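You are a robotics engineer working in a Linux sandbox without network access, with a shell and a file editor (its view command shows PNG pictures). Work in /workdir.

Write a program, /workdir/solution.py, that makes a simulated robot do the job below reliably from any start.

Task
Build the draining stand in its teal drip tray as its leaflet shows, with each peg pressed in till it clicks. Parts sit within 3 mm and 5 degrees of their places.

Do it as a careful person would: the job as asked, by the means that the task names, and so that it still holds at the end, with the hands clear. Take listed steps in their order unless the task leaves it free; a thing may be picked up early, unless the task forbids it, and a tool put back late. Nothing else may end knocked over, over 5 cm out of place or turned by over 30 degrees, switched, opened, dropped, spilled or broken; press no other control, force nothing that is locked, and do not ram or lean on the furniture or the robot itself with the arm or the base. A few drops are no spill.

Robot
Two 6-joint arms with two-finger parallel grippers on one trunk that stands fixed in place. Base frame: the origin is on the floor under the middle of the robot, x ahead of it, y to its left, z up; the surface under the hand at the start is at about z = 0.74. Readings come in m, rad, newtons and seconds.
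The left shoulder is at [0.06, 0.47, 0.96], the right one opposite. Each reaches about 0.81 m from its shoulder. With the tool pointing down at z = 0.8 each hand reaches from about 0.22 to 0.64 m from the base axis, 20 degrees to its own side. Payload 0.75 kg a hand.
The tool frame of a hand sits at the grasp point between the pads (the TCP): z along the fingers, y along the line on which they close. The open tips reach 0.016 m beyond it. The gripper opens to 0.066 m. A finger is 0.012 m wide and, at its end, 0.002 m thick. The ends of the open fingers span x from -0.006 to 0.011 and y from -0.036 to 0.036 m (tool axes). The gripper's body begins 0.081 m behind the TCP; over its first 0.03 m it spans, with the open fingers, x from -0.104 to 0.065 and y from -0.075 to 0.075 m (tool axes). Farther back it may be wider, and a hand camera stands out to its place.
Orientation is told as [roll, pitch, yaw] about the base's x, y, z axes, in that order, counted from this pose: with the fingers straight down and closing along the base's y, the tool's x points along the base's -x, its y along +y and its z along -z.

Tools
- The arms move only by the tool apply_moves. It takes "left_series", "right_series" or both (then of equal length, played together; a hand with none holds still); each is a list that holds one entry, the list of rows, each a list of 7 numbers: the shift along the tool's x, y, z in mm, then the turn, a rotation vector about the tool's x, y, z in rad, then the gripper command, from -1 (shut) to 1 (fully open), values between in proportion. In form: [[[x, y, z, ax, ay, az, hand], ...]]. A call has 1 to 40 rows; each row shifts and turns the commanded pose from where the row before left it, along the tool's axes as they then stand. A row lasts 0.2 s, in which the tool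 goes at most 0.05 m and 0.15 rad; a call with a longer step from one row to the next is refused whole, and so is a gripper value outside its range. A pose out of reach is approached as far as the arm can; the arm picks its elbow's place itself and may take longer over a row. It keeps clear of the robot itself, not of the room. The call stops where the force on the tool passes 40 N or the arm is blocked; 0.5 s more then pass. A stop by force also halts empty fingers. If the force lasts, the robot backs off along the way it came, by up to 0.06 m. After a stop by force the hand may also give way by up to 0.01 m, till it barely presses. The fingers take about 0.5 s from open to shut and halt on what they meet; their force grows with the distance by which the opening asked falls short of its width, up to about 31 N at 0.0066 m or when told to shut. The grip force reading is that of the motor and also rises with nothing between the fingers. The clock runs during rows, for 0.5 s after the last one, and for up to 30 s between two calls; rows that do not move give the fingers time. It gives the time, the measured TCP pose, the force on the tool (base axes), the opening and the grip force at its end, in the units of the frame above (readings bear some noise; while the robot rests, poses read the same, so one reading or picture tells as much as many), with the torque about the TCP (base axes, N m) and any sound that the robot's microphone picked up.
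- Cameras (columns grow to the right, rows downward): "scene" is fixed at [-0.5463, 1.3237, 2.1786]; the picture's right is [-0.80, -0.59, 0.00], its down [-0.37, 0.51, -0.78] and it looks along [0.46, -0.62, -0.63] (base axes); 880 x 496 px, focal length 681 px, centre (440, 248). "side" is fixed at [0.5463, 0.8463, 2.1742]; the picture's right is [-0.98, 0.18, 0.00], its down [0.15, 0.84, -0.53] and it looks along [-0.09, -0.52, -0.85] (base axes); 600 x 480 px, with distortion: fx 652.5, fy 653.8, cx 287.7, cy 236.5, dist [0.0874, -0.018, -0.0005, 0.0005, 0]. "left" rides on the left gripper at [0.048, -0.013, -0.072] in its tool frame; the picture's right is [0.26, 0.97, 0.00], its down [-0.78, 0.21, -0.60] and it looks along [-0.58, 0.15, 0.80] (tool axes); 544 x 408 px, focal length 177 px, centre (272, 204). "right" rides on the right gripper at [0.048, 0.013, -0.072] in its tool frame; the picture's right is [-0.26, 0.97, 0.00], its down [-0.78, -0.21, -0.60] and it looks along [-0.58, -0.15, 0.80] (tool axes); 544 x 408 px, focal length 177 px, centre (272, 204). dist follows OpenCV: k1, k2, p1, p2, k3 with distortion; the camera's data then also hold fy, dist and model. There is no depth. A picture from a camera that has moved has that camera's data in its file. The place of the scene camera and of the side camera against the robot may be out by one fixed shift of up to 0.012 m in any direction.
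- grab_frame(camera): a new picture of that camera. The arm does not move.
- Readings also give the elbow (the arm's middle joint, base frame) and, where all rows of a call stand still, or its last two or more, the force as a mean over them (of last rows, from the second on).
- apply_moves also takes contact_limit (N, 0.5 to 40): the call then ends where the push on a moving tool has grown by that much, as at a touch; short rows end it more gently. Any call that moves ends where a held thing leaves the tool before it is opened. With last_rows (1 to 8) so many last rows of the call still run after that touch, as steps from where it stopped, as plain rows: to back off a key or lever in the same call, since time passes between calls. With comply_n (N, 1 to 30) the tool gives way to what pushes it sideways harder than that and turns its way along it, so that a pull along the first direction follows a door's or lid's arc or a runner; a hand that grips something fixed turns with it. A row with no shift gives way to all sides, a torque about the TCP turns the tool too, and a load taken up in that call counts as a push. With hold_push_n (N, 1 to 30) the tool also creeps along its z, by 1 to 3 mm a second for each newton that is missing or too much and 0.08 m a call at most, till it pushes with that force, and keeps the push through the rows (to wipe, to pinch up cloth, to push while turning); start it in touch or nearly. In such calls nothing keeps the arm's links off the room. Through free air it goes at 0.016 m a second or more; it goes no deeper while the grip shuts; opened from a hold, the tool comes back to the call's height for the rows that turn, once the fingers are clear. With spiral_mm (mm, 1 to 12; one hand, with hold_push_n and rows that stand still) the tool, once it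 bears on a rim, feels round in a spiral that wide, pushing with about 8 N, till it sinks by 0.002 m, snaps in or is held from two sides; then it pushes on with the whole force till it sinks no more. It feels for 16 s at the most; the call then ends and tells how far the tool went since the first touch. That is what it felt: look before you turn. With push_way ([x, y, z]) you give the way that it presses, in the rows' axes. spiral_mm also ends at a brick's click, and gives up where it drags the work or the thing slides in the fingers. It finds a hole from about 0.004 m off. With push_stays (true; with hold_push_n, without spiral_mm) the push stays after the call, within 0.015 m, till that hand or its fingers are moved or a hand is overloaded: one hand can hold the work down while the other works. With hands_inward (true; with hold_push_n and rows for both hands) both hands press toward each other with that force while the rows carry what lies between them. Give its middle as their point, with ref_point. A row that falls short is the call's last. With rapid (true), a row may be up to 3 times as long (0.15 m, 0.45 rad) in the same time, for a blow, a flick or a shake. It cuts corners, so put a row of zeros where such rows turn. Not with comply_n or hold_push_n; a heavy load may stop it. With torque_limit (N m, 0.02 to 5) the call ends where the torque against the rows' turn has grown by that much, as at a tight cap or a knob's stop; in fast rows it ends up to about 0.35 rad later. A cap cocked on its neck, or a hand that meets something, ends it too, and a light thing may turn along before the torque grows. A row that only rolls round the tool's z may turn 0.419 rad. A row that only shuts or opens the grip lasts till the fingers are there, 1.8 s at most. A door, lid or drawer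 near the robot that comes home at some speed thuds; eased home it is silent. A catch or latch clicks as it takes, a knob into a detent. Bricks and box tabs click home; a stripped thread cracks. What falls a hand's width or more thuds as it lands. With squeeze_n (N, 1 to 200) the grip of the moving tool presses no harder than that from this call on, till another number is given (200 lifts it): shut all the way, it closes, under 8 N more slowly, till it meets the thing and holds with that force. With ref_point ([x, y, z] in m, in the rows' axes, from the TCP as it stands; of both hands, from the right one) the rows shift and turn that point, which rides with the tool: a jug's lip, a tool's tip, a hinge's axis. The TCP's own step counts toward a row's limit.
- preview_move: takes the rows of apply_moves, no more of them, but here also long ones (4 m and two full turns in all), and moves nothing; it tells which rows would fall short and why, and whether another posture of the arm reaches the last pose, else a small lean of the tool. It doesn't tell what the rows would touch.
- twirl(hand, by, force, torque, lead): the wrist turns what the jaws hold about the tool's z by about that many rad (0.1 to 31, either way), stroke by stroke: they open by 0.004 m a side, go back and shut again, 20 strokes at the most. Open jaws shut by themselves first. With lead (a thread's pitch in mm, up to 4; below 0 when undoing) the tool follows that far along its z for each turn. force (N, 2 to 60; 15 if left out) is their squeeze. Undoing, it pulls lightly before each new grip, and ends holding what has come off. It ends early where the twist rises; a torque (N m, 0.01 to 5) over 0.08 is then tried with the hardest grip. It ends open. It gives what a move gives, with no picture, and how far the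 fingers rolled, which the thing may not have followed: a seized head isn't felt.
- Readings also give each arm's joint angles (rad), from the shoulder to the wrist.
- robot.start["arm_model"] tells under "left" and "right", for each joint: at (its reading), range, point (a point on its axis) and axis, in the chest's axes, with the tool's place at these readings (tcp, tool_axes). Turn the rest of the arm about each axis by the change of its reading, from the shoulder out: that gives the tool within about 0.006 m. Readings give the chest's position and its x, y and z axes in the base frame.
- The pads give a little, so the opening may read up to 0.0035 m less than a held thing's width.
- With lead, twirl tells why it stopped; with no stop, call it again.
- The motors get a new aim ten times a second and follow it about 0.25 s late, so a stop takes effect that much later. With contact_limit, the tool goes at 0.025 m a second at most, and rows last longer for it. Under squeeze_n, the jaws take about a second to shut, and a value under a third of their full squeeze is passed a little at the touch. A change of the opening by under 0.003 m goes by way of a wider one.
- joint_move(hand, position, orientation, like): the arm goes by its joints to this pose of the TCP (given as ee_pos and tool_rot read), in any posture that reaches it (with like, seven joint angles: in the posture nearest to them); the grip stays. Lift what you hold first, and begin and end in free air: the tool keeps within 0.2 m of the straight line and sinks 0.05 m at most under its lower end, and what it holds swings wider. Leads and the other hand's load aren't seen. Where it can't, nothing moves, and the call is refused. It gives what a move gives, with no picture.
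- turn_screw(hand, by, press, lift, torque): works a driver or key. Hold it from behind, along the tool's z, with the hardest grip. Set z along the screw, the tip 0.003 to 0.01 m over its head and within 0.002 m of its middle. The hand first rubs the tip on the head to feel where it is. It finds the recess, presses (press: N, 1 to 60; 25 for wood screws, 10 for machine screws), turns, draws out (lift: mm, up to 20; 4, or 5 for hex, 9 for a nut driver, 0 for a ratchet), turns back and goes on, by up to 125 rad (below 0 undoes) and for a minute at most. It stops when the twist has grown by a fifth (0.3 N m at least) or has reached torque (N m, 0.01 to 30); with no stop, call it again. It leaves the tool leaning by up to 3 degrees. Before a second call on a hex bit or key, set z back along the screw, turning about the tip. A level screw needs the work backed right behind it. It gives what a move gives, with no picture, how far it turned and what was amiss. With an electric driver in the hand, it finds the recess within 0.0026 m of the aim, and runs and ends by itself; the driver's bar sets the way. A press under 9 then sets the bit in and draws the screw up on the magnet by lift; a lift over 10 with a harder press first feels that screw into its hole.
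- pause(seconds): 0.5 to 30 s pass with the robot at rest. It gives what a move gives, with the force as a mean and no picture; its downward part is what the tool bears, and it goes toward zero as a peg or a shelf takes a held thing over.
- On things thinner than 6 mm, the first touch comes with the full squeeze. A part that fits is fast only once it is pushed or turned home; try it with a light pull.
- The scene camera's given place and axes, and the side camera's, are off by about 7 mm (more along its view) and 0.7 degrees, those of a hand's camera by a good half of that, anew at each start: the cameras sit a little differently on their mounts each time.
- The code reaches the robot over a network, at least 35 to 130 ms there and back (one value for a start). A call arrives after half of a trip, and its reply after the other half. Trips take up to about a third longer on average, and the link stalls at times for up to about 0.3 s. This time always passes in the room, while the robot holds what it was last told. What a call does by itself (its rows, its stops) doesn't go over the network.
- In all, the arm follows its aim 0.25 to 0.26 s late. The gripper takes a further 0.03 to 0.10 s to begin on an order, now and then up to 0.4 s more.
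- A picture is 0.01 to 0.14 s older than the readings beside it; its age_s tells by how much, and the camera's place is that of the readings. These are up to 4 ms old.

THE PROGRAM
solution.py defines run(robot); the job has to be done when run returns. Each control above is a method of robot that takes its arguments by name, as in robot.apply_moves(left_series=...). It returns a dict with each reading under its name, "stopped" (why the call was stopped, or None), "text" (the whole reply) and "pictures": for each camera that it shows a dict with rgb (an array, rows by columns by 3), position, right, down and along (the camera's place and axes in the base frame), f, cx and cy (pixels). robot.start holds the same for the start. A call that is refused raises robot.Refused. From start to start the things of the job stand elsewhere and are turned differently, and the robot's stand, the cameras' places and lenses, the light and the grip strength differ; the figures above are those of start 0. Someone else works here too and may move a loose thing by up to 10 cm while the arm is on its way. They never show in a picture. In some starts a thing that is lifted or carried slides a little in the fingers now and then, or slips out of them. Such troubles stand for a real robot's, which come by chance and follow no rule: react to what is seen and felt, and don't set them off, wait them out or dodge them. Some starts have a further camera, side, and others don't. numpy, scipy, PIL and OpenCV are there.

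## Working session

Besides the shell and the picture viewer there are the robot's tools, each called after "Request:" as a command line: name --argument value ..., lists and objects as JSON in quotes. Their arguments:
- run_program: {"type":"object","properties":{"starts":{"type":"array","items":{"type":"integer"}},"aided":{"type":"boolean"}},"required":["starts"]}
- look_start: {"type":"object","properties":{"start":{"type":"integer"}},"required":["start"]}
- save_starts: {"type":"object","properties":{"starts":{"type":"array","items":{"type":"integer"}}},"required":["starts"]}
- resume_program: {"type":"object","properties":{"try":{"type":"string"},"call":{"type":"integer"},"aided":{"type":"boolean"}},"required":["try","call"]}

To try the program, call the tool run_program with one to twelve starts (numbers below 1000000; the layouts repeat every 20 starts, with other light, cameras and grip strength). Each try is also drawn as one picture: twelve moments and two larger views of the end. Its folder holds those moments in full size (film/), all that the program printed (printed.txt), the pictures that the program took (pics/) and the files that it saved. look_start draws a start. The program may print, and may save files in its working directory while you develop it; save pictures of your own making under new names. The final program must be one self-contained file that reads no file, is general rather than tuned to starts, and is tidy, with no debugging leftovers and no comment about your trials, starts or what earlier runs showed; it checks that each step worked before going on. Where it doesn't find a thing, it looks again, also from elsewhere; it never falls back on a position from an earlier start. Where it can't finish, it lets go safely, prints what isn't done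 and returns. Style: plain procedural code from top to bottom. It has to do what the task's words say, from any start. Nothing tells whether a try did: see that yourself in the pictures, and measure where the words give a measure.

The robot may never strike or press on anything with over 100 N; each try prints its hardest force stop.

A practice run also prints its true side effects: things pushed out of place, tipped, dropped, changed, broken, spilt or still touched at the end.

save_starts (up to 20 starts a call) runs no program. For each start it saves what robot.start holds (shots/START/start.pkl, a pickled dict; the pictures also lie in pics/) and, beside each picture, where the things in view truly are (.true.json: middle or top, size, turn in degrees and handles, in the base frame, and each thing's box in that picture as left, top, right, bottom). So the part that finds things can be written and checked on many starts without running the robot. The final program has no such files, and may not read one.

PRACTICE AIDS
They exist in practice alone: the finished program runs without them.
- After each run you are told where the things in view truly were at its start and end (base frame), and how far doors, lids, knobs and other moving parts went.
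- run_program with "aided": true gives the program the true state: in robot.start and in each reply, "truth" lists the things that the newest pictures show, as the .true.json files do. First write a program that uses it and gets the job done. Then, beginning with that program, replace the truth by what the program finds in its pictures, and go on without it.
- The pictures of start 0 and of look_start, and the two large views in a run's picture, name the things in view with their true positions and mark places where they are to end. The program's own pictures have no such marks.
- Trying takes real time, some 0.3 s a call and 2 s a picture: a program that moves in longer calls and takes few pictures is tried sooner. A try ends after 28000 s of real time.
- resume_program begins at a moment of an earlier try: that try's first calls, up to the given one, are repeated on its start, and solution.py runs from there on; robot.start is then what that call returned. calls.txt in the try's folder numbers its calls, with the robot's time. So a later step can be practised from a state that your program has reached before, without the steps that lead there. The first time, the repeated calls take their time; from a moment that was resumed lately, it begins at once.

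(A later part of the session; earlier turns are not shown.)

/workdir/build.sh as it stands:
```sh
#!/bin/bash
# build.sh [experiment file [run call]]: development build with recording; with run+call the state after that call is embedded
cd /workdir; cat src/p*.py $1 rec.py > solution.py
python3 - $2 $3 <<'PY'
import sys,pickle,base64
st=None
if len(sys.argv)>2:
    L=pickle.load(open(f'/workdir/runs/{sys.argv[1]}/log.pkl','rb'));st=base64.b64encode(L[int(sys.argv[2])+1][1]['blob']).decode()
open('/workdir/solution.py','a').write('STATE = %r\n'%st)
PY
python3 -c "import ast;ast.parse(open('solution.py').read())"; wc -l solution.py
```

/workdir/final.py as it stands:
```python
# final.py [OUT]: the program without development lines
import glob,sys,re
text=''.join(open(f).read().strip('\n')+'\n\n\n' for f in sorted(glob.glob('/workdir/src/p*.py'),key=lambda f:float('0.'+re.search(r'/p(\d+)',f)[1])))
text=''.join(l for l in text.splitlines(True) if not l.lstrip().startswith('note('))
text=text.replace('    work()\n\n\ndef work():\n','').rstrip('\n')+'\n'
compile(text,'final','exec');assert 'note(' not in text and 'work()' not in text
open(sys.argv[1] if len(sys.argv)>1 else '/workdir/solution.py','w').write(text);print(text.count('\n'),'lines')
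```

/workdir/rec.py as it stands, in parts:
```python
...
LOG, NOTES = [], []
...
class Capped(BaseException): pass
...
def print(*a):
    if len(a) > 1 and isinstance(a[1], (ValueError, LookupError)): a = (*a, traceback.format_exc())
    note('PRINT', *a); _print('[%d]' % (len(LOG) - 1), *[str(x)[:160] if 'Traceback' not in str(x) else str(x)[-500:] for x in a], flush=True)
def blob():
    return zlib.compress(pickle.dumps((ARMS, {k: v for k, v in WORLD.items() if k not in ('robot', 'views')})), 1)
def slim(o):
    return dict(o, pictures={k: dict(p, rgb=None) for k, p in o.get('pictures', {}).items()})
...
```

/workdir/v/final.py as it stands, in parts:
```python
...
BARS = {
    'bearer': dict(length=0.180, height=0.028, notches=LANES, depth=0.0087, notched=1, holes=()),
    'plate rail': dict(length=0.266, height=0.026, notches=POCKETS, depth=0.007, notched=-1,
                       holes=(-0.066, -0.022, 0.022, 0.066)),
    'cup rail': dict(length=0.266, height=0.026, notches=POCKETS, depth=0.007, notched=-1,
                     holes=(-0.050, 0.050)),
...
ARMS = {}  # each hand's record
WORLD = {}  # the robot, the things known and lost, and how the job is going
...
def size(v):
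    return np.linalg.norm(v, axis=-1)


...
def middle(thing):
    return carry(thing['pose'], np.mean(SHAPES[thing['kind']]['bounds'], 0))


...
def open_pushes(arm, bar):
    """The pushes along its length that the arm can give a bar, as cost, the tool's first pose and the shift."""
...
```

```bash
cd /workdir; cat sh.py; cat dev.py; ls shots | head -3; ls shots/0 shots/0/pics; cat shots/0/pics/*scene*.true.json | head -c 2500
```

```text
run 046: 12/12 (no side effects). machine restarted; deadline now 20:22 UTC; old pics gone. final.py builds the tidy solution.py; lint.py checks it
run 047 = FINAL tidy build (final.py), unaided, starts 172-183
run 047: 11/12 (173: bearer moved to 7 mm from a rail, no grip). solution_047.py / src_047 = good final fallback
from dev import *
# sh.py RUN cols scale calls... [:x0,y0,x1,y1]
L=load(sys.argv[1]);crop=None;cs=[]
for a in sys.argv[4:]:
    if a[0]==':': crop=list(map(int,a[1:].split(',')))
    else: cs.append(int(a))
sheet([shown(L,c,float(sys.argv[3]),crop) for c in cs],int(sys.argv[2]),labels=cs)
# offline helpers
import pickle,glob,sys,time
import numpy as np,cv2
np.set_printoptions(linewidth=200,suppress=True,precision=2)
for _f in sorted(glob.glob('/workdir/src/p*.py')): exec(compile(open(_f).read(),_f,'exec'))
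import zlib
class Lazy(dict):
    def __getitem__(s,k): return cv2.imread(dict.__getitem__(s,'file'))[...,::-1].copy() if k=='rgb' else dict.__getitem__(s,k)
def load(run):
    L=pickle.load(open(f'/workdir/runs/{run}/log.pkl','rb'))
    fs=sorted((f for f in glob.glob(f'/workdir/runs/{run}/pics/*.png') if not f.split('/')[-1].startswith('000')),key=lambda f:int(f.split('/')[-1].split('_')[0]))
    G=[l for l in L if l[0]=='grab_frame']
    if G and G[0][2]['pictures'][G[0][1]['camera']]['rgb'] is None:
        for l,f in zip(G,fs[len(fs)-len(G):]): c=l[1]['camera'];l[2]['pictures'][c]=Lazy(l[2]['pictures'][c],file=f)
    return L
def draw(view,things,others=(),sc=2,rot=True,reach=3,crop=None):
    im=np.clip(view['image']*200,0,255).astype(np.uint8)[...,::-1].copy()
    im[(view['free']<=0),2]+=40
    im=cv2.resize(im,None,fx=sc,fy=sc,interpolation=cv2.INTER_CUBIC)
    for t in things:
        P,S=edge_marks(t,view,[o for o in others if o is not t])
        if not len(P): continue
        px,n=edge_pixels(t,view,P)
        f,sh=find_edges(view,S,px,n,reach)
        for p,a,b in zip(px,f,sh):
            c=(0,255,0) if abs(a)<0.9 and b>0.012 else (0,0,255)
            cv2.circle(im,tuple(int(x) for x in np.round(((p+0.5)*sc-0.5)*16)),int(16*max(0.6,sc*0.35)),c,-1,cv2.LINE_AA,4)
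    if crop: im=im[int(crop[1]*sc):int(crop[3]*sc),int(crop[0]*sc):int(crop[2]*sc)]
    return im[::-1,::-1].copy() if rot else im
def sheet(ims,cols,out='v/a.png',labels=None):
    h=max(i.shape[0] for i in ims);w=max(i.shape[1] for i in ims);M=np.zeros((-(-len(ims)//cols)*h,cols*w,3),np.uint8)
    for k,i in enumerate(ims):
        i=i.copy()
        if labels: cv2.putText(i,str(labels[k]),(3,14),0,0.5,(0,255,255),1)
        M[(k//cols)*h:(k//cols)*h+i.shape[0],(k%cols)*w:(k%cols)*w+i.shape[1]]=i
    cv2.imwrite('/workdir/'+out,M)
def views_of(L):
    for h in HANDS: ARMS[h]=new_arm(L[0][2],h)
    V=[]
    for i,(n,k,r) in enumerate(L):
        if n=='grab_frame':
            c=k['camera'];V.append(make_view(r['pictures'][c],ARMS.get(c)));V[-1]['call']=i;V[-1]['tag']=k.get('tag')
        elif 'left_ee_pos' in r:
            for h in HANDS: take_reading(ARMS[h],r)
    return V
import json
def replay(L,first=0,last=None):
    """views of a recorded run, placed with the last errors of the run"""
    for h in HANDS: ARMS[h]=new_arm(L[0][2],h);ARMS[h]['errors']=[l for l in L if l[0]=='apply_moves'][-1][1]['state'][h]['errors']
    V=[]
    for i,(n,k,r) in enumerate(L[:last]):
        if n=='grab_frame':
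            if i<first: continue
            c=k['camera'];V.append(make_view(r['pictures'][c],ARMS.get(c)));V[-1].update(call=i,tag=k.get('tag'),state=k['state'])
        elif 'left_ee_pos' in r:
            for h in HANDS: take_reading(ARMS[h],r)
    return V
def truth(s):
    th={}
    for f in glob.glob(f'/workdir/shots/{s%20}/pics/*.true.json'):
        for t in json.load(open(f))['things']: th[(t['name'],tuple(t['centre']))]=t
    return list(th.values())
SURVEYS=['008_start0','008_start1','008_start2']+['010_start%d'%s for s in (24,29,31,32,33,34,35)]
def note(*a): print(*a)

def state_at(L,i):
    b=L[i][1]['blob'];arms,world=pickle.loads(zlib.decompress(b) if b[0]==0x78 else b);ARMS.update(arms);WORLD.update(world)
    for h in HANDS:
        if 'gains' not in ARMS[h]:
            if h not in L[0][1]: L[0][1][h]=colour_gains(L[0][2]['pictures'][h])
            ARMS[h]['gains']=L[0][1][h]
def view_at(L,i):
    state_at(L,i);c=L[i][1]['camera'];return make_view(L[i][2]['pictures'][c],ARMS.get(c))
def shown(L,i,sc=2,crop=None,after=True):
    v=view_at(L,i)
    if after: state_at(L,i+1)
    th=WORLD['things']
    return draw(v,[t for t in th if t['kind'] in ('tray',*BARS,*PEGS)],th,sc,crop=crop)
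0
1
10
shots/0:
pics
start.pkl

shots/0/pics:
000_left.json
000_left.png
000_left.true.json
000_right.json
000_right.png
000_right.true.json
000_scene.json
000_scene.png
000_scene.true.json
000_side.json
000_side.png
000_side.true.json
{"time_s": 0.0, "things": [{"name": "drip tray", "centre": [0.436, -0.051, 0.747], "size": [0.29, 0.21, 0.014], "yaw": -86.0, "tilt": 0, "foot_top_z": [0.74, 0.754], "box": [386, 240, 485, 297]}, {"name": "cross bearer", "centre": [0.56, 0.228, 0.762], "size": [0.18, 0.02, 0.028], "yaw": -18.0, "tilt": 0, "foot_top_z": [0.748, 0.776], "box": [332, 271, 369, 312]}, {"name": "cross bearer", "centre": [0.534, 0.152, 0.762], "size": [0.18, 0.02, 0.028], "yaw": 177.0, "tilt": 0, "foot_top_z": [0.748, 0.776], "box": [349, 264, 397, 298]}, {"name": "plate rail", "centre": [0.46, 0.355, 0.761], "size": [0.266, 0.02, 0.026], "yaw": 0.0, "tilt": 0, "foot_top_z": [0.748, 0.774], "box": [311, 305, 386, 355]}, {"name": "plate rail", "centre": [0.516, 0.453, 0.753], "size": [0.266, 0.02, 0.026], "yaw": 7.0, "tilt": 0, "foot_top_z": [0.74, 0.766], "box": [269, 321, 351, 365]}, {"name": "cup rail", "centre": [0.46, 0.305, 0.761], "size": [0.266, 0.02, 0.026], "yaw": 0.0, "tilt": 0, "foot_top_z": [0.748, 0.774], "box": [322, 296, 397, 344]}, {"name": "short peg", "centre": [0.358, -0.33, 0.793], "size": [0.013, 0.013, 0.087], "yaw": -97.0, "tilt": 0, "foot_top_z": [0.75, 0.837], "box": [500, 208, 506, 227]}, {"name": "short peg", "centre": [0.352, -0.375, 0.793], "size": [0.013, 0.013, 0.087], "yaw": -97.0, "tilt": 0, "foot_top_z": [0.75, 0.837], "box": [508, 202, 514, 221]}, {"name": "short peg", "centre": [0.405, -0.335, 0.793], "size": [0.013, 0.013, 0.087], "yaw": -97.0, "tilt": 0, "foot_top_z": [0.75, 0.837], "box": [489, 202, 494, 222]}, {"name": "short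 peg", "centre": [0.4, -0.381, 0.793], "size": [0.013, 0.013, 0.087], "yaw": -97.0, "tilt": 0, "foot_top_z": [0.75, 0.837], "box": [498, 197, 503, 216]}, {"name": "short peg", "centre": [0.453, -0.341, 0.793], "size": [0.013, 0.013, 0.087], "yaw": -97.0, "tilt": 0, "foot_top_z": [0.75, 0.837], "box": [479, 197, 484, 216]}, {"name": "short peg", "centre": [0.448, -0.386, 0.793], "size": [0.013, 0.013, 0.087], "yaw": -97.0, "tilt": 0, "foot_top_z": [0.75, 0.837], "box": [487, 191, 492, 210]}, {"name": "short peg", "centre": [0.501, -0.346, 0.793], "size": [0.013, 0.013, 0.087], "yaw": -97.0, "tilt": 0, "foot_top_z": [0.75, 0.837], "box": [468, 191, 473, 210]}, {"name": "short peg", "centre": [0.495, -0.392, 0.793], "size": [0.013, 0.013, 0.087], "yaw": -97.0, "tilt": 0, "foot_top_z": [0.75, 0.837], "box": [477, 186, 481, 205]}, {"name": "long peg", "centre": [0.548, -0.352, 0.818], "size": [0.013, 0.013, 0.137], "yaw": -
```

```bash
cd /workdir; cat > exp_push.py <<'EOF'


# ---- development only: a few pushes on bars chosen by chance, measured against the truth
_plan_pick, DONE = plan_pick, []
def true_bars():
    r = WORLD['robot'].r.grab_frame(camera='scene')
    LOG.append(('grab_frame', dict(camera='scene', blob=blob()), slim(r)))
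    t = r['truth']
    t = t['things'] if isinstance(t, dict) and 'things' in t else t
    if isinstance(t, dict): t = t['scene']; t = t['things'] if isinstance(t, dict) else t
    return [x for x in t if 'peg' not in x['name']]
def plan_pick(parts):
    if 'truth' not in WORLD['robot'].start: return _plan_pick(parts)
    if len(DONE) >= 4: raise Capped()
    return None
_plan_push, _push = plan_push, push
def plan_push(parts):
    if 'truth' not in WORLD['robot'].start: return _plan_push(parts)
    ways = [(cost, bar, arm, tool, shift) for bar in WORLD['things'] if bar['kind'] in BARS for arm in ARMS.values() for cost, tool, shift in open_pushes(arm, bar)]
    ways = [w for w in ways if 0.04 < size(w[4]) < 0.125]
    cost, *plan = ways[np.random.default_rng(len(DONE) + int(abs(WORLD['robot'].start['right_ee_pos'][1]) * 1e5)).integers(len(ways))]
    print('PUSH', plan[0]['kind'], middle(plan[0]) * 1000, plan[1]['hand'], plan[3] * 1000, 'cost %.1f' % cost)
    return plan
def push(*plan):
    if 'truth' not in WORLD['robot'].start: return _push(*plan)
    DONE.append(1)
    a = true_bars()
    _push(*plan)
    b = true_bars()
    for x in a:
        y = min([y for y in b if y['name'] == x['name']] or [x], key=lambda y: size(np.subtract(y['centre'], x['centre']) - plan[3] * (size(x['centre'] - middle(plan[0])) < 0.02)))
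        d = np.subtract(y['centre'], x['centre']) * 1000
        if size(d) > 1.5 or abs(y['yaw'] - x['yaw']) > 1: print('   true', x['name'], d, 'yaw', y['yaw'] - x['yaw'], 'tilt', y['tilt'])
EOF
./build.sh exp_push.py
```

```text
2365 solution.py
```

Request:
run_program --starts '[160,161,162,164,166,175]' --aided true

```text
start 160: the program ran to its end; ended at 443 s after 186 calls; force stops 0; side effects: none; picture: runs/048_start160/film.png
truly, at the start (base frame, m): drip tray middle [0.436, -0.051, 0.747], turned -86.0 degrees; cross bearer middle [0.56, 0.228, 0.762], turned -18.0 degrees; cross bearer middle [0.534, 0.152, 0.762], turned 177.0 degrees; plate rail middle [0.46, 0.355, 0.761], turned 0.0 degrees; plate rail middle [0.516, 0.453, 0.753], turned 7.0 degrees; cup rail middle [0.46, 0.305, 0.761], turned 0.0 degrees; short peg middle [0.358, -0.33, 0.793], turned -97.0 degrees; short peg middle [0.352, -0.375, 0.793], turned -97.0 degrees; short peg middle [0.405, -0.335, 0.793], turned -97.0 degrees; short peg middle [0.4, -0.381, 0.793], turned -97.0 degrees; short peg middle [0.453, -0.341, 0.793], turned -97.0 degrees; short peg middle [0.448, -0.386, 0.793], turned -97.0 degrees; short peg middle [0.501, -0.346, 0.793], turned -97.0 degrees; short peg middle [0.495, -0.392, 0.793], turned -97.0 degrees; long peg middle [0.548, -0.352, 0.818], turned -97.0 degrees; long peg middle [0.543, -0.398, 0.818], turned -97.0 degrees
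truly, at the end (base frame, m): drip tray middle [0.436, -0.051, 0.747], turned -86.0 degrees; cross bearer middle [0.56, 0.228, 0.762], turned -18.0 degrees; cross bearer middle [0.534, 0.152, 0.762], turned 177.0 degrees; plate rail middle [0.511, 0.355, 0.761], turned -1.0 degrees; plate rail middle [0.516, 0.453, 0.753], turned 7.0 degrees; cup rail middle [0.535, 0.304, 0.761], turned 0.0 degrees; short peg middle [0.358, -0.33, 0.793], turned -97.0 degrees; short peg middle [0.352, -0.375, 0.793], turned -97.0 degrees; short peg middle [0.405, -0.335, 0.793], turned -97.0 degrees; short peg middle [0.4, -0.381, 0.793], turned -97.0 degrees; short peg middle [0.453, -0.341, 0.793], turned -97.0 degrees; short peg middle [0.448, -0.386, 0.793], turned -97.0 degrees; short peg middle [0.501, -0.346, 0.793], turned -97.0 degrees; short peg middle [0.495, -0.392, 0.793], turned -97.0 degrees; long peg middle [0.548, -0.352, 0.818], turned -97.0 degrees; long peg middle [0.543, -0.398, 0.818], turned -97.0 degrees
[89] PUSH plate rail [463.9 350.4 761.8] left [-105.     0.5   -0. ] cost 1.9
[99]    true plate rail [-103.    3.    0.] yaw 0.0 tilt 0
[113] PUSH cup rail [463.5 300.7 761.9] left [75.  -0.3  0. ] cost 1.2
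[123]    true cup rail [75. -1.  0.] yaw 0.0 tilt 0
[137] PUSH plate rail [361.7 354.6 761.8] left [105.   -1.1  -0. ] cost 1.9
[147]    true plate rail [107.  -2.   0.] yaw -1.0 tilt 0
[162] PUSH plate rail [468.3 351.8 761.7] left [45.  -0.9 -0. ] cost 0.7
[172]    true plate rail [47. -1.  0.] yaw 0.0 tilt 0
[186] CAPPED [0, 1, 2, 3, 4, 5, 6, 7, 8, 9, 10, 11, 12, 13, 14]
[187] sim 443 cpu 54 wall 536 calls 188 pictures 84

start 161: the program ran to its end; ended at 453 s after 186 calls; force stops 0; side effects: none; picture: runs/048_start161/film.png
truly, at the start (base frame, m): drip tray middle [0.399, 0.0, 0.747], turned 93.0 degrees; cross bearer middle [0.435, 0.246, 0.762], turned 4.0 degrees; cross bearer middle [0.554, -0.019, 0.754], turned 86.0 degrees; plate rail middle [0.463, 0.456, 0.75], turned 14.0 degrees; plate rail middle [0.431, 0.295, 0.761], turned 4.0 degrees; cup rail middle [0.427, 0.345, 0.761], turned 4.0 degrees; short peg middle [0.318, -0.262, 0.793], turned -106.0 degrees; short peg middle [0.305, -0.306, 0.793], turned -106.0 degrees; short peg middle [0.364, -0.275, 0.793], turned -106.0 degrees; short peg middle [0.351, -0.319, 0.793], turned -106.0 degrees; short peg middle [0.41, -0.289, 0.793], turned -106.0 degrees; short peg middle [0.398, -0.333, 0.793], turned -106.0 degrees; short peg middle [0.456, -0.302, 0.793], turned -106.0 degrees; short peg middle [0.444, -0.346, 0.793], turned -106.0 degrees; long peg middle [0.503, -0.315, 0.818], turned -106.0 degrees; long peg middle [0.49, -0.36, 0.818], turned -106.0 degrees
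truly, at the end (base frame, m): drip tray middle [0.399, 0.0, 0.747], turned 93.0 degrees; cross bearer middle [0.63, 0.253, 0.759], turned 4.0 degrees; cross bearer middle [0.554, -0.019, 0.754], turned 86.0 degrees; plate rail middle [0.533, 0.471, 0.75], turned 13.0 degrees; plate rail middle [0.431, 0.295, 0.761], turned 4.0 degrees; cup rail middle [0.502, 0.35, 0.761], turned 5.0 degrees; short peg middle [0.318, -0.262, 0.793], turned -106.0 degrees; short peg middle [0.305, -0.306, 0.793], turned -106.0 degrees; short peg middle [0.364, -0.275, 0.793], turned -106.0 degrees; short peg middle [0.351, -0.319, 0.793], turned -106.0 degrees; short peg middle [0.41, -0.289, 0.793], turned -106.0 degrees; short peg middle [0.398, -0.333, 0.793], turned -106.0 degrees; short peg middle [0.456, -0.302, 0.793], turned -106.0 degrees; short peg middle [0.444, -0.346, 0.793], turned -106.0 degrees; long peg middle [0.503, -0.315, 0.818], turned -106.0 degrees; long peg middle [0.49, -0.36, 0.818], turned -106.0 degrees
[90] PUSH bearer [437.4 241.4 761.9] left [119.7   8.7   0. ] cost 1.8
[100]    true cross bearer [120.   5.   0.] yaw 0.0 tilt 0
[114] PUSH bearer [556.2 246.1 762.4] left [74.8  4.9  0. ] cost 1.2
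[124]    true cross bearer [75.  2. -3.] yaw 0.0 tilt 3
[138] PUSH plate rail [466.4 451.6 750.5] left [72.9 17.5 -0. ] cost 1.2
[148]    true plate rail [70. 15.  0.] yaw -1.0 tilt 90
[162] PUSH cup rail [430.3 341.  761.5] left [74.8  5.4  0. ] cost 1.2
[172]    true cup rail [74.  5.  0.] yaw 1.0 tilt 0
[186] CAPPED [0, 1, 2, 3, 4, 5, 6, 7, 8, 9, 10, 11, 12, 13, 14]
[187] sim 453 cpu 55 wall 540 calls 188 pictures 84

start 162: the program ran to its end; ended at 440 s after 183 calls; force stops 0; side effects: none; picture: runs/048_start162/film.png
truly, at the start (base frame, m): drip tray middle [0.475, -0.016, 0.747], turned -84.0 degrees; cross bearer middle [0.314, 0.073, 0.754], turned -96.0 degrees; cross bearer middle [0.455, 0.214, 0.762], turned -3.0 degrees; plate rail middle [0.505, 0.442, 0.759], turned -169.0 degrees; plate rail middle [0.46, 0.314, 0.761], turned -3.0 degrees; cup rail middle [0.462, 0.363, 0.761], turned -3.0 degrees; short peg middle [0.35, -0.279, 0.793], turned -82.0 degrees; short peg middle [0.357, -0.324, 0.793], turned -82.0 degrees; short peg middle [0.398, -0.272, 0.793], turned -82.0 degrees; short peg middle [0.405, -0.317, 0.793], turned -82.0 degrees; short peg middle [0.445, -0.265, 0.793], turned -82.0 degrees; short peg middle [0.452, -0.31, 0.793], turned -82.0 degrees; short peg middle [0.493, -0.258, 0.793], turned -82.0 degrees; short peg middle [0.5, -0.303, 0.793], turned -82.0 degrees; long peg middle [0.54, -0.251, 0.818], turned -82.0 degrees; long peg middle [0.547, -0.296, 0.818], turned -82.0 degrees
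truly, at the end (base frame, m): drip tray middle [0.475, -0.016, 0.747], turned -84.0 degrees; cross bearer middle [0.314, 0.073, 0.754], turned -96.0 degrees; cross bearer middle [0.455, 0.214, 0.762], turned -3.0 degrees; plate rail middle [0.437, 0.447, 0.753], turned 179.0 degrees; plate rail middle [0.658, 0.301, 0.759], turned -4.0 degrees; cup rail middle [0.462, 0.363, 0.761], turned -3.0 degrees; short peg middle [0.35, -0.279, 0.793], turned -82.0 degrees; short peg middle [0.357, -0.324, 0.793], turned -82.0 degrees; short peg middle [0.398, -0.272, 0.793], turned -82.0 degrees; short peg middle [0.405, -0.317, 0.793], turned -82.0 degrees; short peg middle [0.445, -0.265, 0.793], turned -82.0 degrees; short peg middle [0.452, -0.31, 0.793], turned -82.0 degrees; short peg middle [0.493, -0.258, 0.793], turned -82.0 degrees; short peg middle [0.5, -0.303, 0.793], turned -82.0 degrees; long peg middle [0.54, -0.251, 0.818], turned -82.0 degrees; long peg middle [0.547, -0.296, 0.818], turned -82.0 degrees
[87] PUSH plate rail [461.2 313.4 761.8] left [74.9 -3.3  0. ] cost 1.2
[97]    true plate rail [75. -5.  0.] yaw 0.0 tilt 0
[111] PUSH plate rail [506.7 442.3 760.2] left [-117.8  -22.9    0. ] cost 2.3
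[121]    true plate rail [-115.    7.   -6.] yaw 348.0 tilt 0
[135] PUSH plate rail [536.5 309.1 762. ] left [119.8  -6.4  -0. ] cost 1.8
[145]    true plate rail [123.  -8.  -2.] yaw -1.0 tilt 2
[159] PUSH plate rail [391.3 448.5 753.8] left [45.  -0.6  0. ] cost 1.0
[169]    true plate rail [47. -2.  0.] yaw 0.0 tilt 0
[183] CAPPED [0, 1, 2, 3, 4, 5, 6, 7, 8, 9, 10, 11, 12, 13, 14]
[184] sim 440 cpu 56 wall 544 calls 185 pictures 84

start 164: the program ran to its end; ended at 482 s after 196 calls; force stops 0; side effects: none; picture: runs/048_start164/film.png
truly, at the start (base frame, m): drip tray middle [0.499, -0.094, 0.747], turned -86.0 degrees; cross bearer middle [0.46, 0.155, 0.762], turned 0.0 degrees; cross bearer middle [0.308, -0.07, 0.754], turned -76.0 degrees; plate rail middle [0.439, 0.4, 0.757], turned 46.0 degrees; plate rail middle [0.46, 0.205, 0.761], turned 0.0 degrees; cup rail middle [0.46, 0.255, 0.761], turned 0.0 degrees; short peg middle [0.358, -0.329, 0.793], turned -98.0 degrees; short peg middle [0.352, -0.375, 0.793], turned -98.0 degrees; short peg middle [0.406, -0.335, 0.793], turned -98.0 degrees; short peg middle [0.399, -0.381, 0.793], turned -98.0 degrees; short peg middle [0.453, -0.342, 0.793], turned -98.0 degrees; short peg middle [0.447, -0.387, 0.793], turned -98.0 degrees; short peg middle [0.501, -0.348, 0.793], turned -98.0 degrees; short peg middle [0.495, -0.394, 0.793], turned -98.0 degrees; long peg middle [0.548, -0.355, 0.818], turned -98.0 degrees; long peg middle [0.542, -0.4, 0.818], turned -98.0 degrees
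truly, at the end (base frame, m): drip tray middle [0.499, -0.094, 0.747], turned -86.0 degrees; cross bearer middle [0.517, 0.154, 0.762], turned 0.0 degrees; cross bearer middle [0.308, -0.07, 0.754], turned -76.0 degrees; plate rail middle [0.501, 0.461, 0.753], turned 45.0 degrees; plate rail middle [0.581, 0.203, 0.761], turned 0.0 degrees; cup rail middle [0.518, 0.253, 0.761], turned 0.0 degrees; short peg middle [0.358, -0.329, 0.793], turned -98.0 degrees; short peg middle [0.352, -0.375, 0.793], turned -98.0 degrees; short peg middle [0.406, -0.335, 0.793], turned -98.0 degrees; short peg middle [0.399, -0.381, 0.793], turned -98.0 degrees; short peg middle [0.453, -0.342, 0.793], turned -98.0 degrees; short peg middle [0.447, -0.387, 0.793], turned -98.0 degrees; short peg middle [0.501, -0.348, 0.793], turned -98.0 degrees; short peg middle [0.495, -0.394, 0.793], turned -98.0 degrees; long peg middle [0.548, -0.355, 0.818], turned -98.0 degrees; long peg middle [0.542, -0.4, 0.818], turned -98.0 degrees
[90] PUSH bearer [458.3 154.9 761.5] left [60.  -0.2  0. ] cost 0.9
[101]    true cross bearer [57. -1.  0.] yaw 0.0 tilt 0
[122] PUSH cup rail [458.5 254.5 761.3] left [60.  -0.3  0. ] cost 0.9
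[133]    true cup rail [58. -2.  0.] yaw 0.0 tilt 0
[147] PUSH plate rail [438.1 400.  757.4] left [63.2 64.1 -0. ] cost 1.4
[157]    true plate rail [62. 61. -4.] yaw -1.0 tilt 0
[171] PUSH plate rail [458.5 204.6 761.4] left [120.   -0.6  -0. ] cost 1.8
[181]    true plate rail [121.  -2.   0.] yaw 0.0 tilt 0
[196] CAPPED [0, 1, 2, 3, 4, 5, 6, 7, 8, 9, 10, 11, 12, 13, 14]
[197] sim 482 cpu 55 wall 534 calls 198 pictures 87

start 166: the program ran to its end; ended at 444 s after 186 calls; force stops 0; side effects: none; picture: runs/048_start166/film.png
truly, at the start (base frame, m): drip tray middle [0.461, -0.086, 0.747], turned -88.0 degrees; cross bearer middle [0.431, 0.191, 0.762], turned -1.0 degrees; cross bearer middle [0.29, 0.043, 0.758], turned 84.0 degrees; plate rail middle [0.433, 0.341, 0.761], turned -1.0 degrees; plate rail middle [0.5, 0.264, 0.761], turned -164.0 degrees; cup rail middle [0.455, 0.456, 0.753], turned 5.0 degrees; short peg middle [0.363, -0.329, 0.793], turned -90.0 degrees; short peg middle [0.363, -0.375, 0.793], turned -90.0 degrees; short peg middle [0.411, -0.329, 0.793], turned -90.0 degrees; short peg middle [0.411, -0.375, 0.793], turned -90.0 degrees; short peg middle [0.459, -0.33, 0.793], turned -90.0 degrees; short peg middle [0.459, -0.376, 0.793], turned -90.0 degrees; short peg middle [0.507, -0.33, 0.793], turned -90.0 degrees; short peg middle [0.507, -0.376, 0.793], turned -90.0 degrees; long peg middle [0.555, -0.33, 0.818], turned -90.0 degrees; long peg middle [0.555, -0.376, 0.818], turned -90.0 degrees
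truly, at the end (base frame, m): drip tray middle [0.461, -0.086, 0.747], turned -88.0 degrees; cross bearer middle [0.431, 0.191, 0.762], turned -1.0 degrees; cross bearer middle [0.29, 0.043, 0.758], turned 84.0 degrees; plate rail middle [0.673, 0.341, 0.757], turned 0.0 degrees; plate rail middle [0.555, 0.28, 0.761], turned -164.0 degrees; cup rail middle [0.56, 0.468, 0.753], turned 6.0 degrees; short peg middle [0.363, -0.329, 0.793], turned -90.0 degrees; short peg middle [0.363, -0.375, 0.793], turned -90.0 degrees; short peg middle [0.411, -0.329, 0.793], turned -90.0 degrees; short peg middle [0.411, -0.375, 0.793], turned -90.0 degrees; short peg middle [0.459, -0.33, 0.793], turned -90.0 degrees; short peg middle [0.459, -0.376, 0.793], turned -90.0 degrees; short peg middle [0.507, -0.33, 0.793], turned -90.0 degrees; short peg middle [0.507, -0.376, 0.793], turned -90.0 degrees; long peg middle [0.555, -0.33, 0.818], turned -90.0 degrees; long peg middle [0.555, -0.376, 0.818], turned -90.0 degrees
[89] PUSH plate rail [427.9 338.5 761.8] left [120.   -2.4  -0. ] cost 1.9
[99]    true plate rail [118.   1.   0.] yaw 1.0 tilt 0
[113] PUSH cup rail [450.7 453.8 753.8] left [104.6   8.9  -0. ] cost 1.7
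[123]    true cup rail [105.  12.   0.] yaw 1.0 tilt 0
[137] PUSH plate rail [545.3 338.8 761.9] left [120.   -0.6  -0. ] cost 1.8
[147]    true plate rail [122.  -1.  -4.] yaw 0.0 tilt 2
[161] PUSH plate rail [494.4 260.5 761.5] left [57.7 16.4 -0. ] cost 1.1
[172]    true plate rail [55. 16.  0.] yaw 0.0 tilt 0
[186] CAPPED [0, 1, 2, 3, 4, 5, 6, 7, 8, 9, 10, 11, 12, 13, 14]
[187] sim 444 cpu 55 wall 519 calls 188 pictures 84

start 175: the program ran to its end; ended at 420 s after 185 calls; force stops 0; side effects: none; picture: runs/048_start175/film.png
truly, at the start (base frame, m): drip tray middle [0.467, -0.065, 0.747], turned -90.0 degrees; cross bearer middle [0.387, 0.187, 0.762], turned -3.0 degrees; cross bearer middle [0.296, 0.057, 0.758], turned -102.0 degrees; plate rail middle [0.427, 0.412, 0.758], turned 32.0 degrees; plate rail middle [0.457, 0.242, 0.761], turned -1.0 degrees; cup rail middle [0.458, 0.292, 0.761], turned -1.0 degrees; short peg middle [0.358, -0.283, 0.793], turned -90.0 degrees; short peg middle [0.358, -0.329, 0.793], turned -90.0 degrees; short peg middle [0.406, -0.283, 0.793], turned -90.0 degrees; short peg middle [0.406, -0.329, 0.793], turned -90.0 degrees; short peg middle [0.454, -0.283, 0.793], turned -90.0 degrees; short peg middle [0.454, -0.329, 0.793], turned -90.0 degrees; short peg middle [0.502, -0.283, 0.793], turned -90.0 degrees; short peg middle [0.502, -0.329, 0.793], turned -90.0 degrees; long peg middle [0.55, -0.283, 0.818], turned -90.0 degrees; long peg middle [0.55, -0.329, 0.818], turned -90.0 degrees
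truly, at the end (base frame, m): drip tray middle [0.467, -0.065, 0.747], turned -90.0 degrees; cross bearer middle [0.475, 0.178, 0.762], turned -4.0 degrees; cross bearer middle [0.296, 0.057, 0.758], turned -102.0 degrees; plate rail middle [0.529, 0.473, 0.753], turned 32.0 degrees; plate rail middle [0.427, 0.237, 0.761], turned -1.0 degrees; cup rail middle [0.64, 0.284, 0.759], turned -1.0 degrees; short peg middle [0.358, -0.283, 0.793], turned -90.0 degrees; short peg middle [0.358, -0.329, 0.793], turned -90.0 degrees; short peg middle [0.406, -0.283, 0.793], turned -90.0 degrees; short peg middle [0.406, -0.329, 0.793], turned -90.0 degrees; short peg middle [0.454, -0.283, 0.793], turned -90.0 degrees; short peg middle [0.454, -0.329, 0.793], turned -90.0 degrees; short peg middle [0.502, -0.283, 0.793], turned -90.0 degrees; short peg middle [0.502, -0.329, 0.793], turned -90.0 degrees; long peg middle [0.55, -0.283, 0.818], turned -90.0 degrees; long peg middle [0.55, -0.329, 0.818], turned -90.0 degrees
[89] PUSH cup rail [457.6 296.4 761.1] left [120.   -1.4   0. ] cost 1.9
[99]    true plate rail [-30.  -5.   0.] yaw 0.0 tilt 0
[99]    true cup rail [121.  -5.   0.] yaw 0.0 tilt 0
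[113] PUSH plate rail [426.5 416.1 758.3] left [100.9  64.9  -0. ] cost 1.9
[123]    true plate rail [102.  61.  -5.] yaw 0.0 tilt 0
[137] PUSH bearer [387.  189.9 761.8] left [89.9 -4.7 -0. ] cost 1.4
[147]    true cross bearer [88. -9.  0.] yaw -1.0 tilt 0
[161] PUSH cup rail [578.8 292.5 761.6] left [60. -1.  0.] cost 0.9
[171]    true cup rail [61. -3. -2.] yaw 0.0 tilt 3
[185] CAPPED [0, 1, 2, 3, 4, 5, 6, 7, 8, 9, 10, 11, 12, 13, 14]
[186] sim 420 cpu 62 wall 533 calls 187 pictures 84
```

```bash
cd /workdir; python3 final.py && python3 lint.py solution.py; cp solution.py solution_049.py; cp -r src src_049; df -h /workdir | tail -1
```

```text
2258 lines
unused globals ['run']
no docstring fit_resting(4)
/dev/vda        252G  3.8G   78G   5% /
```

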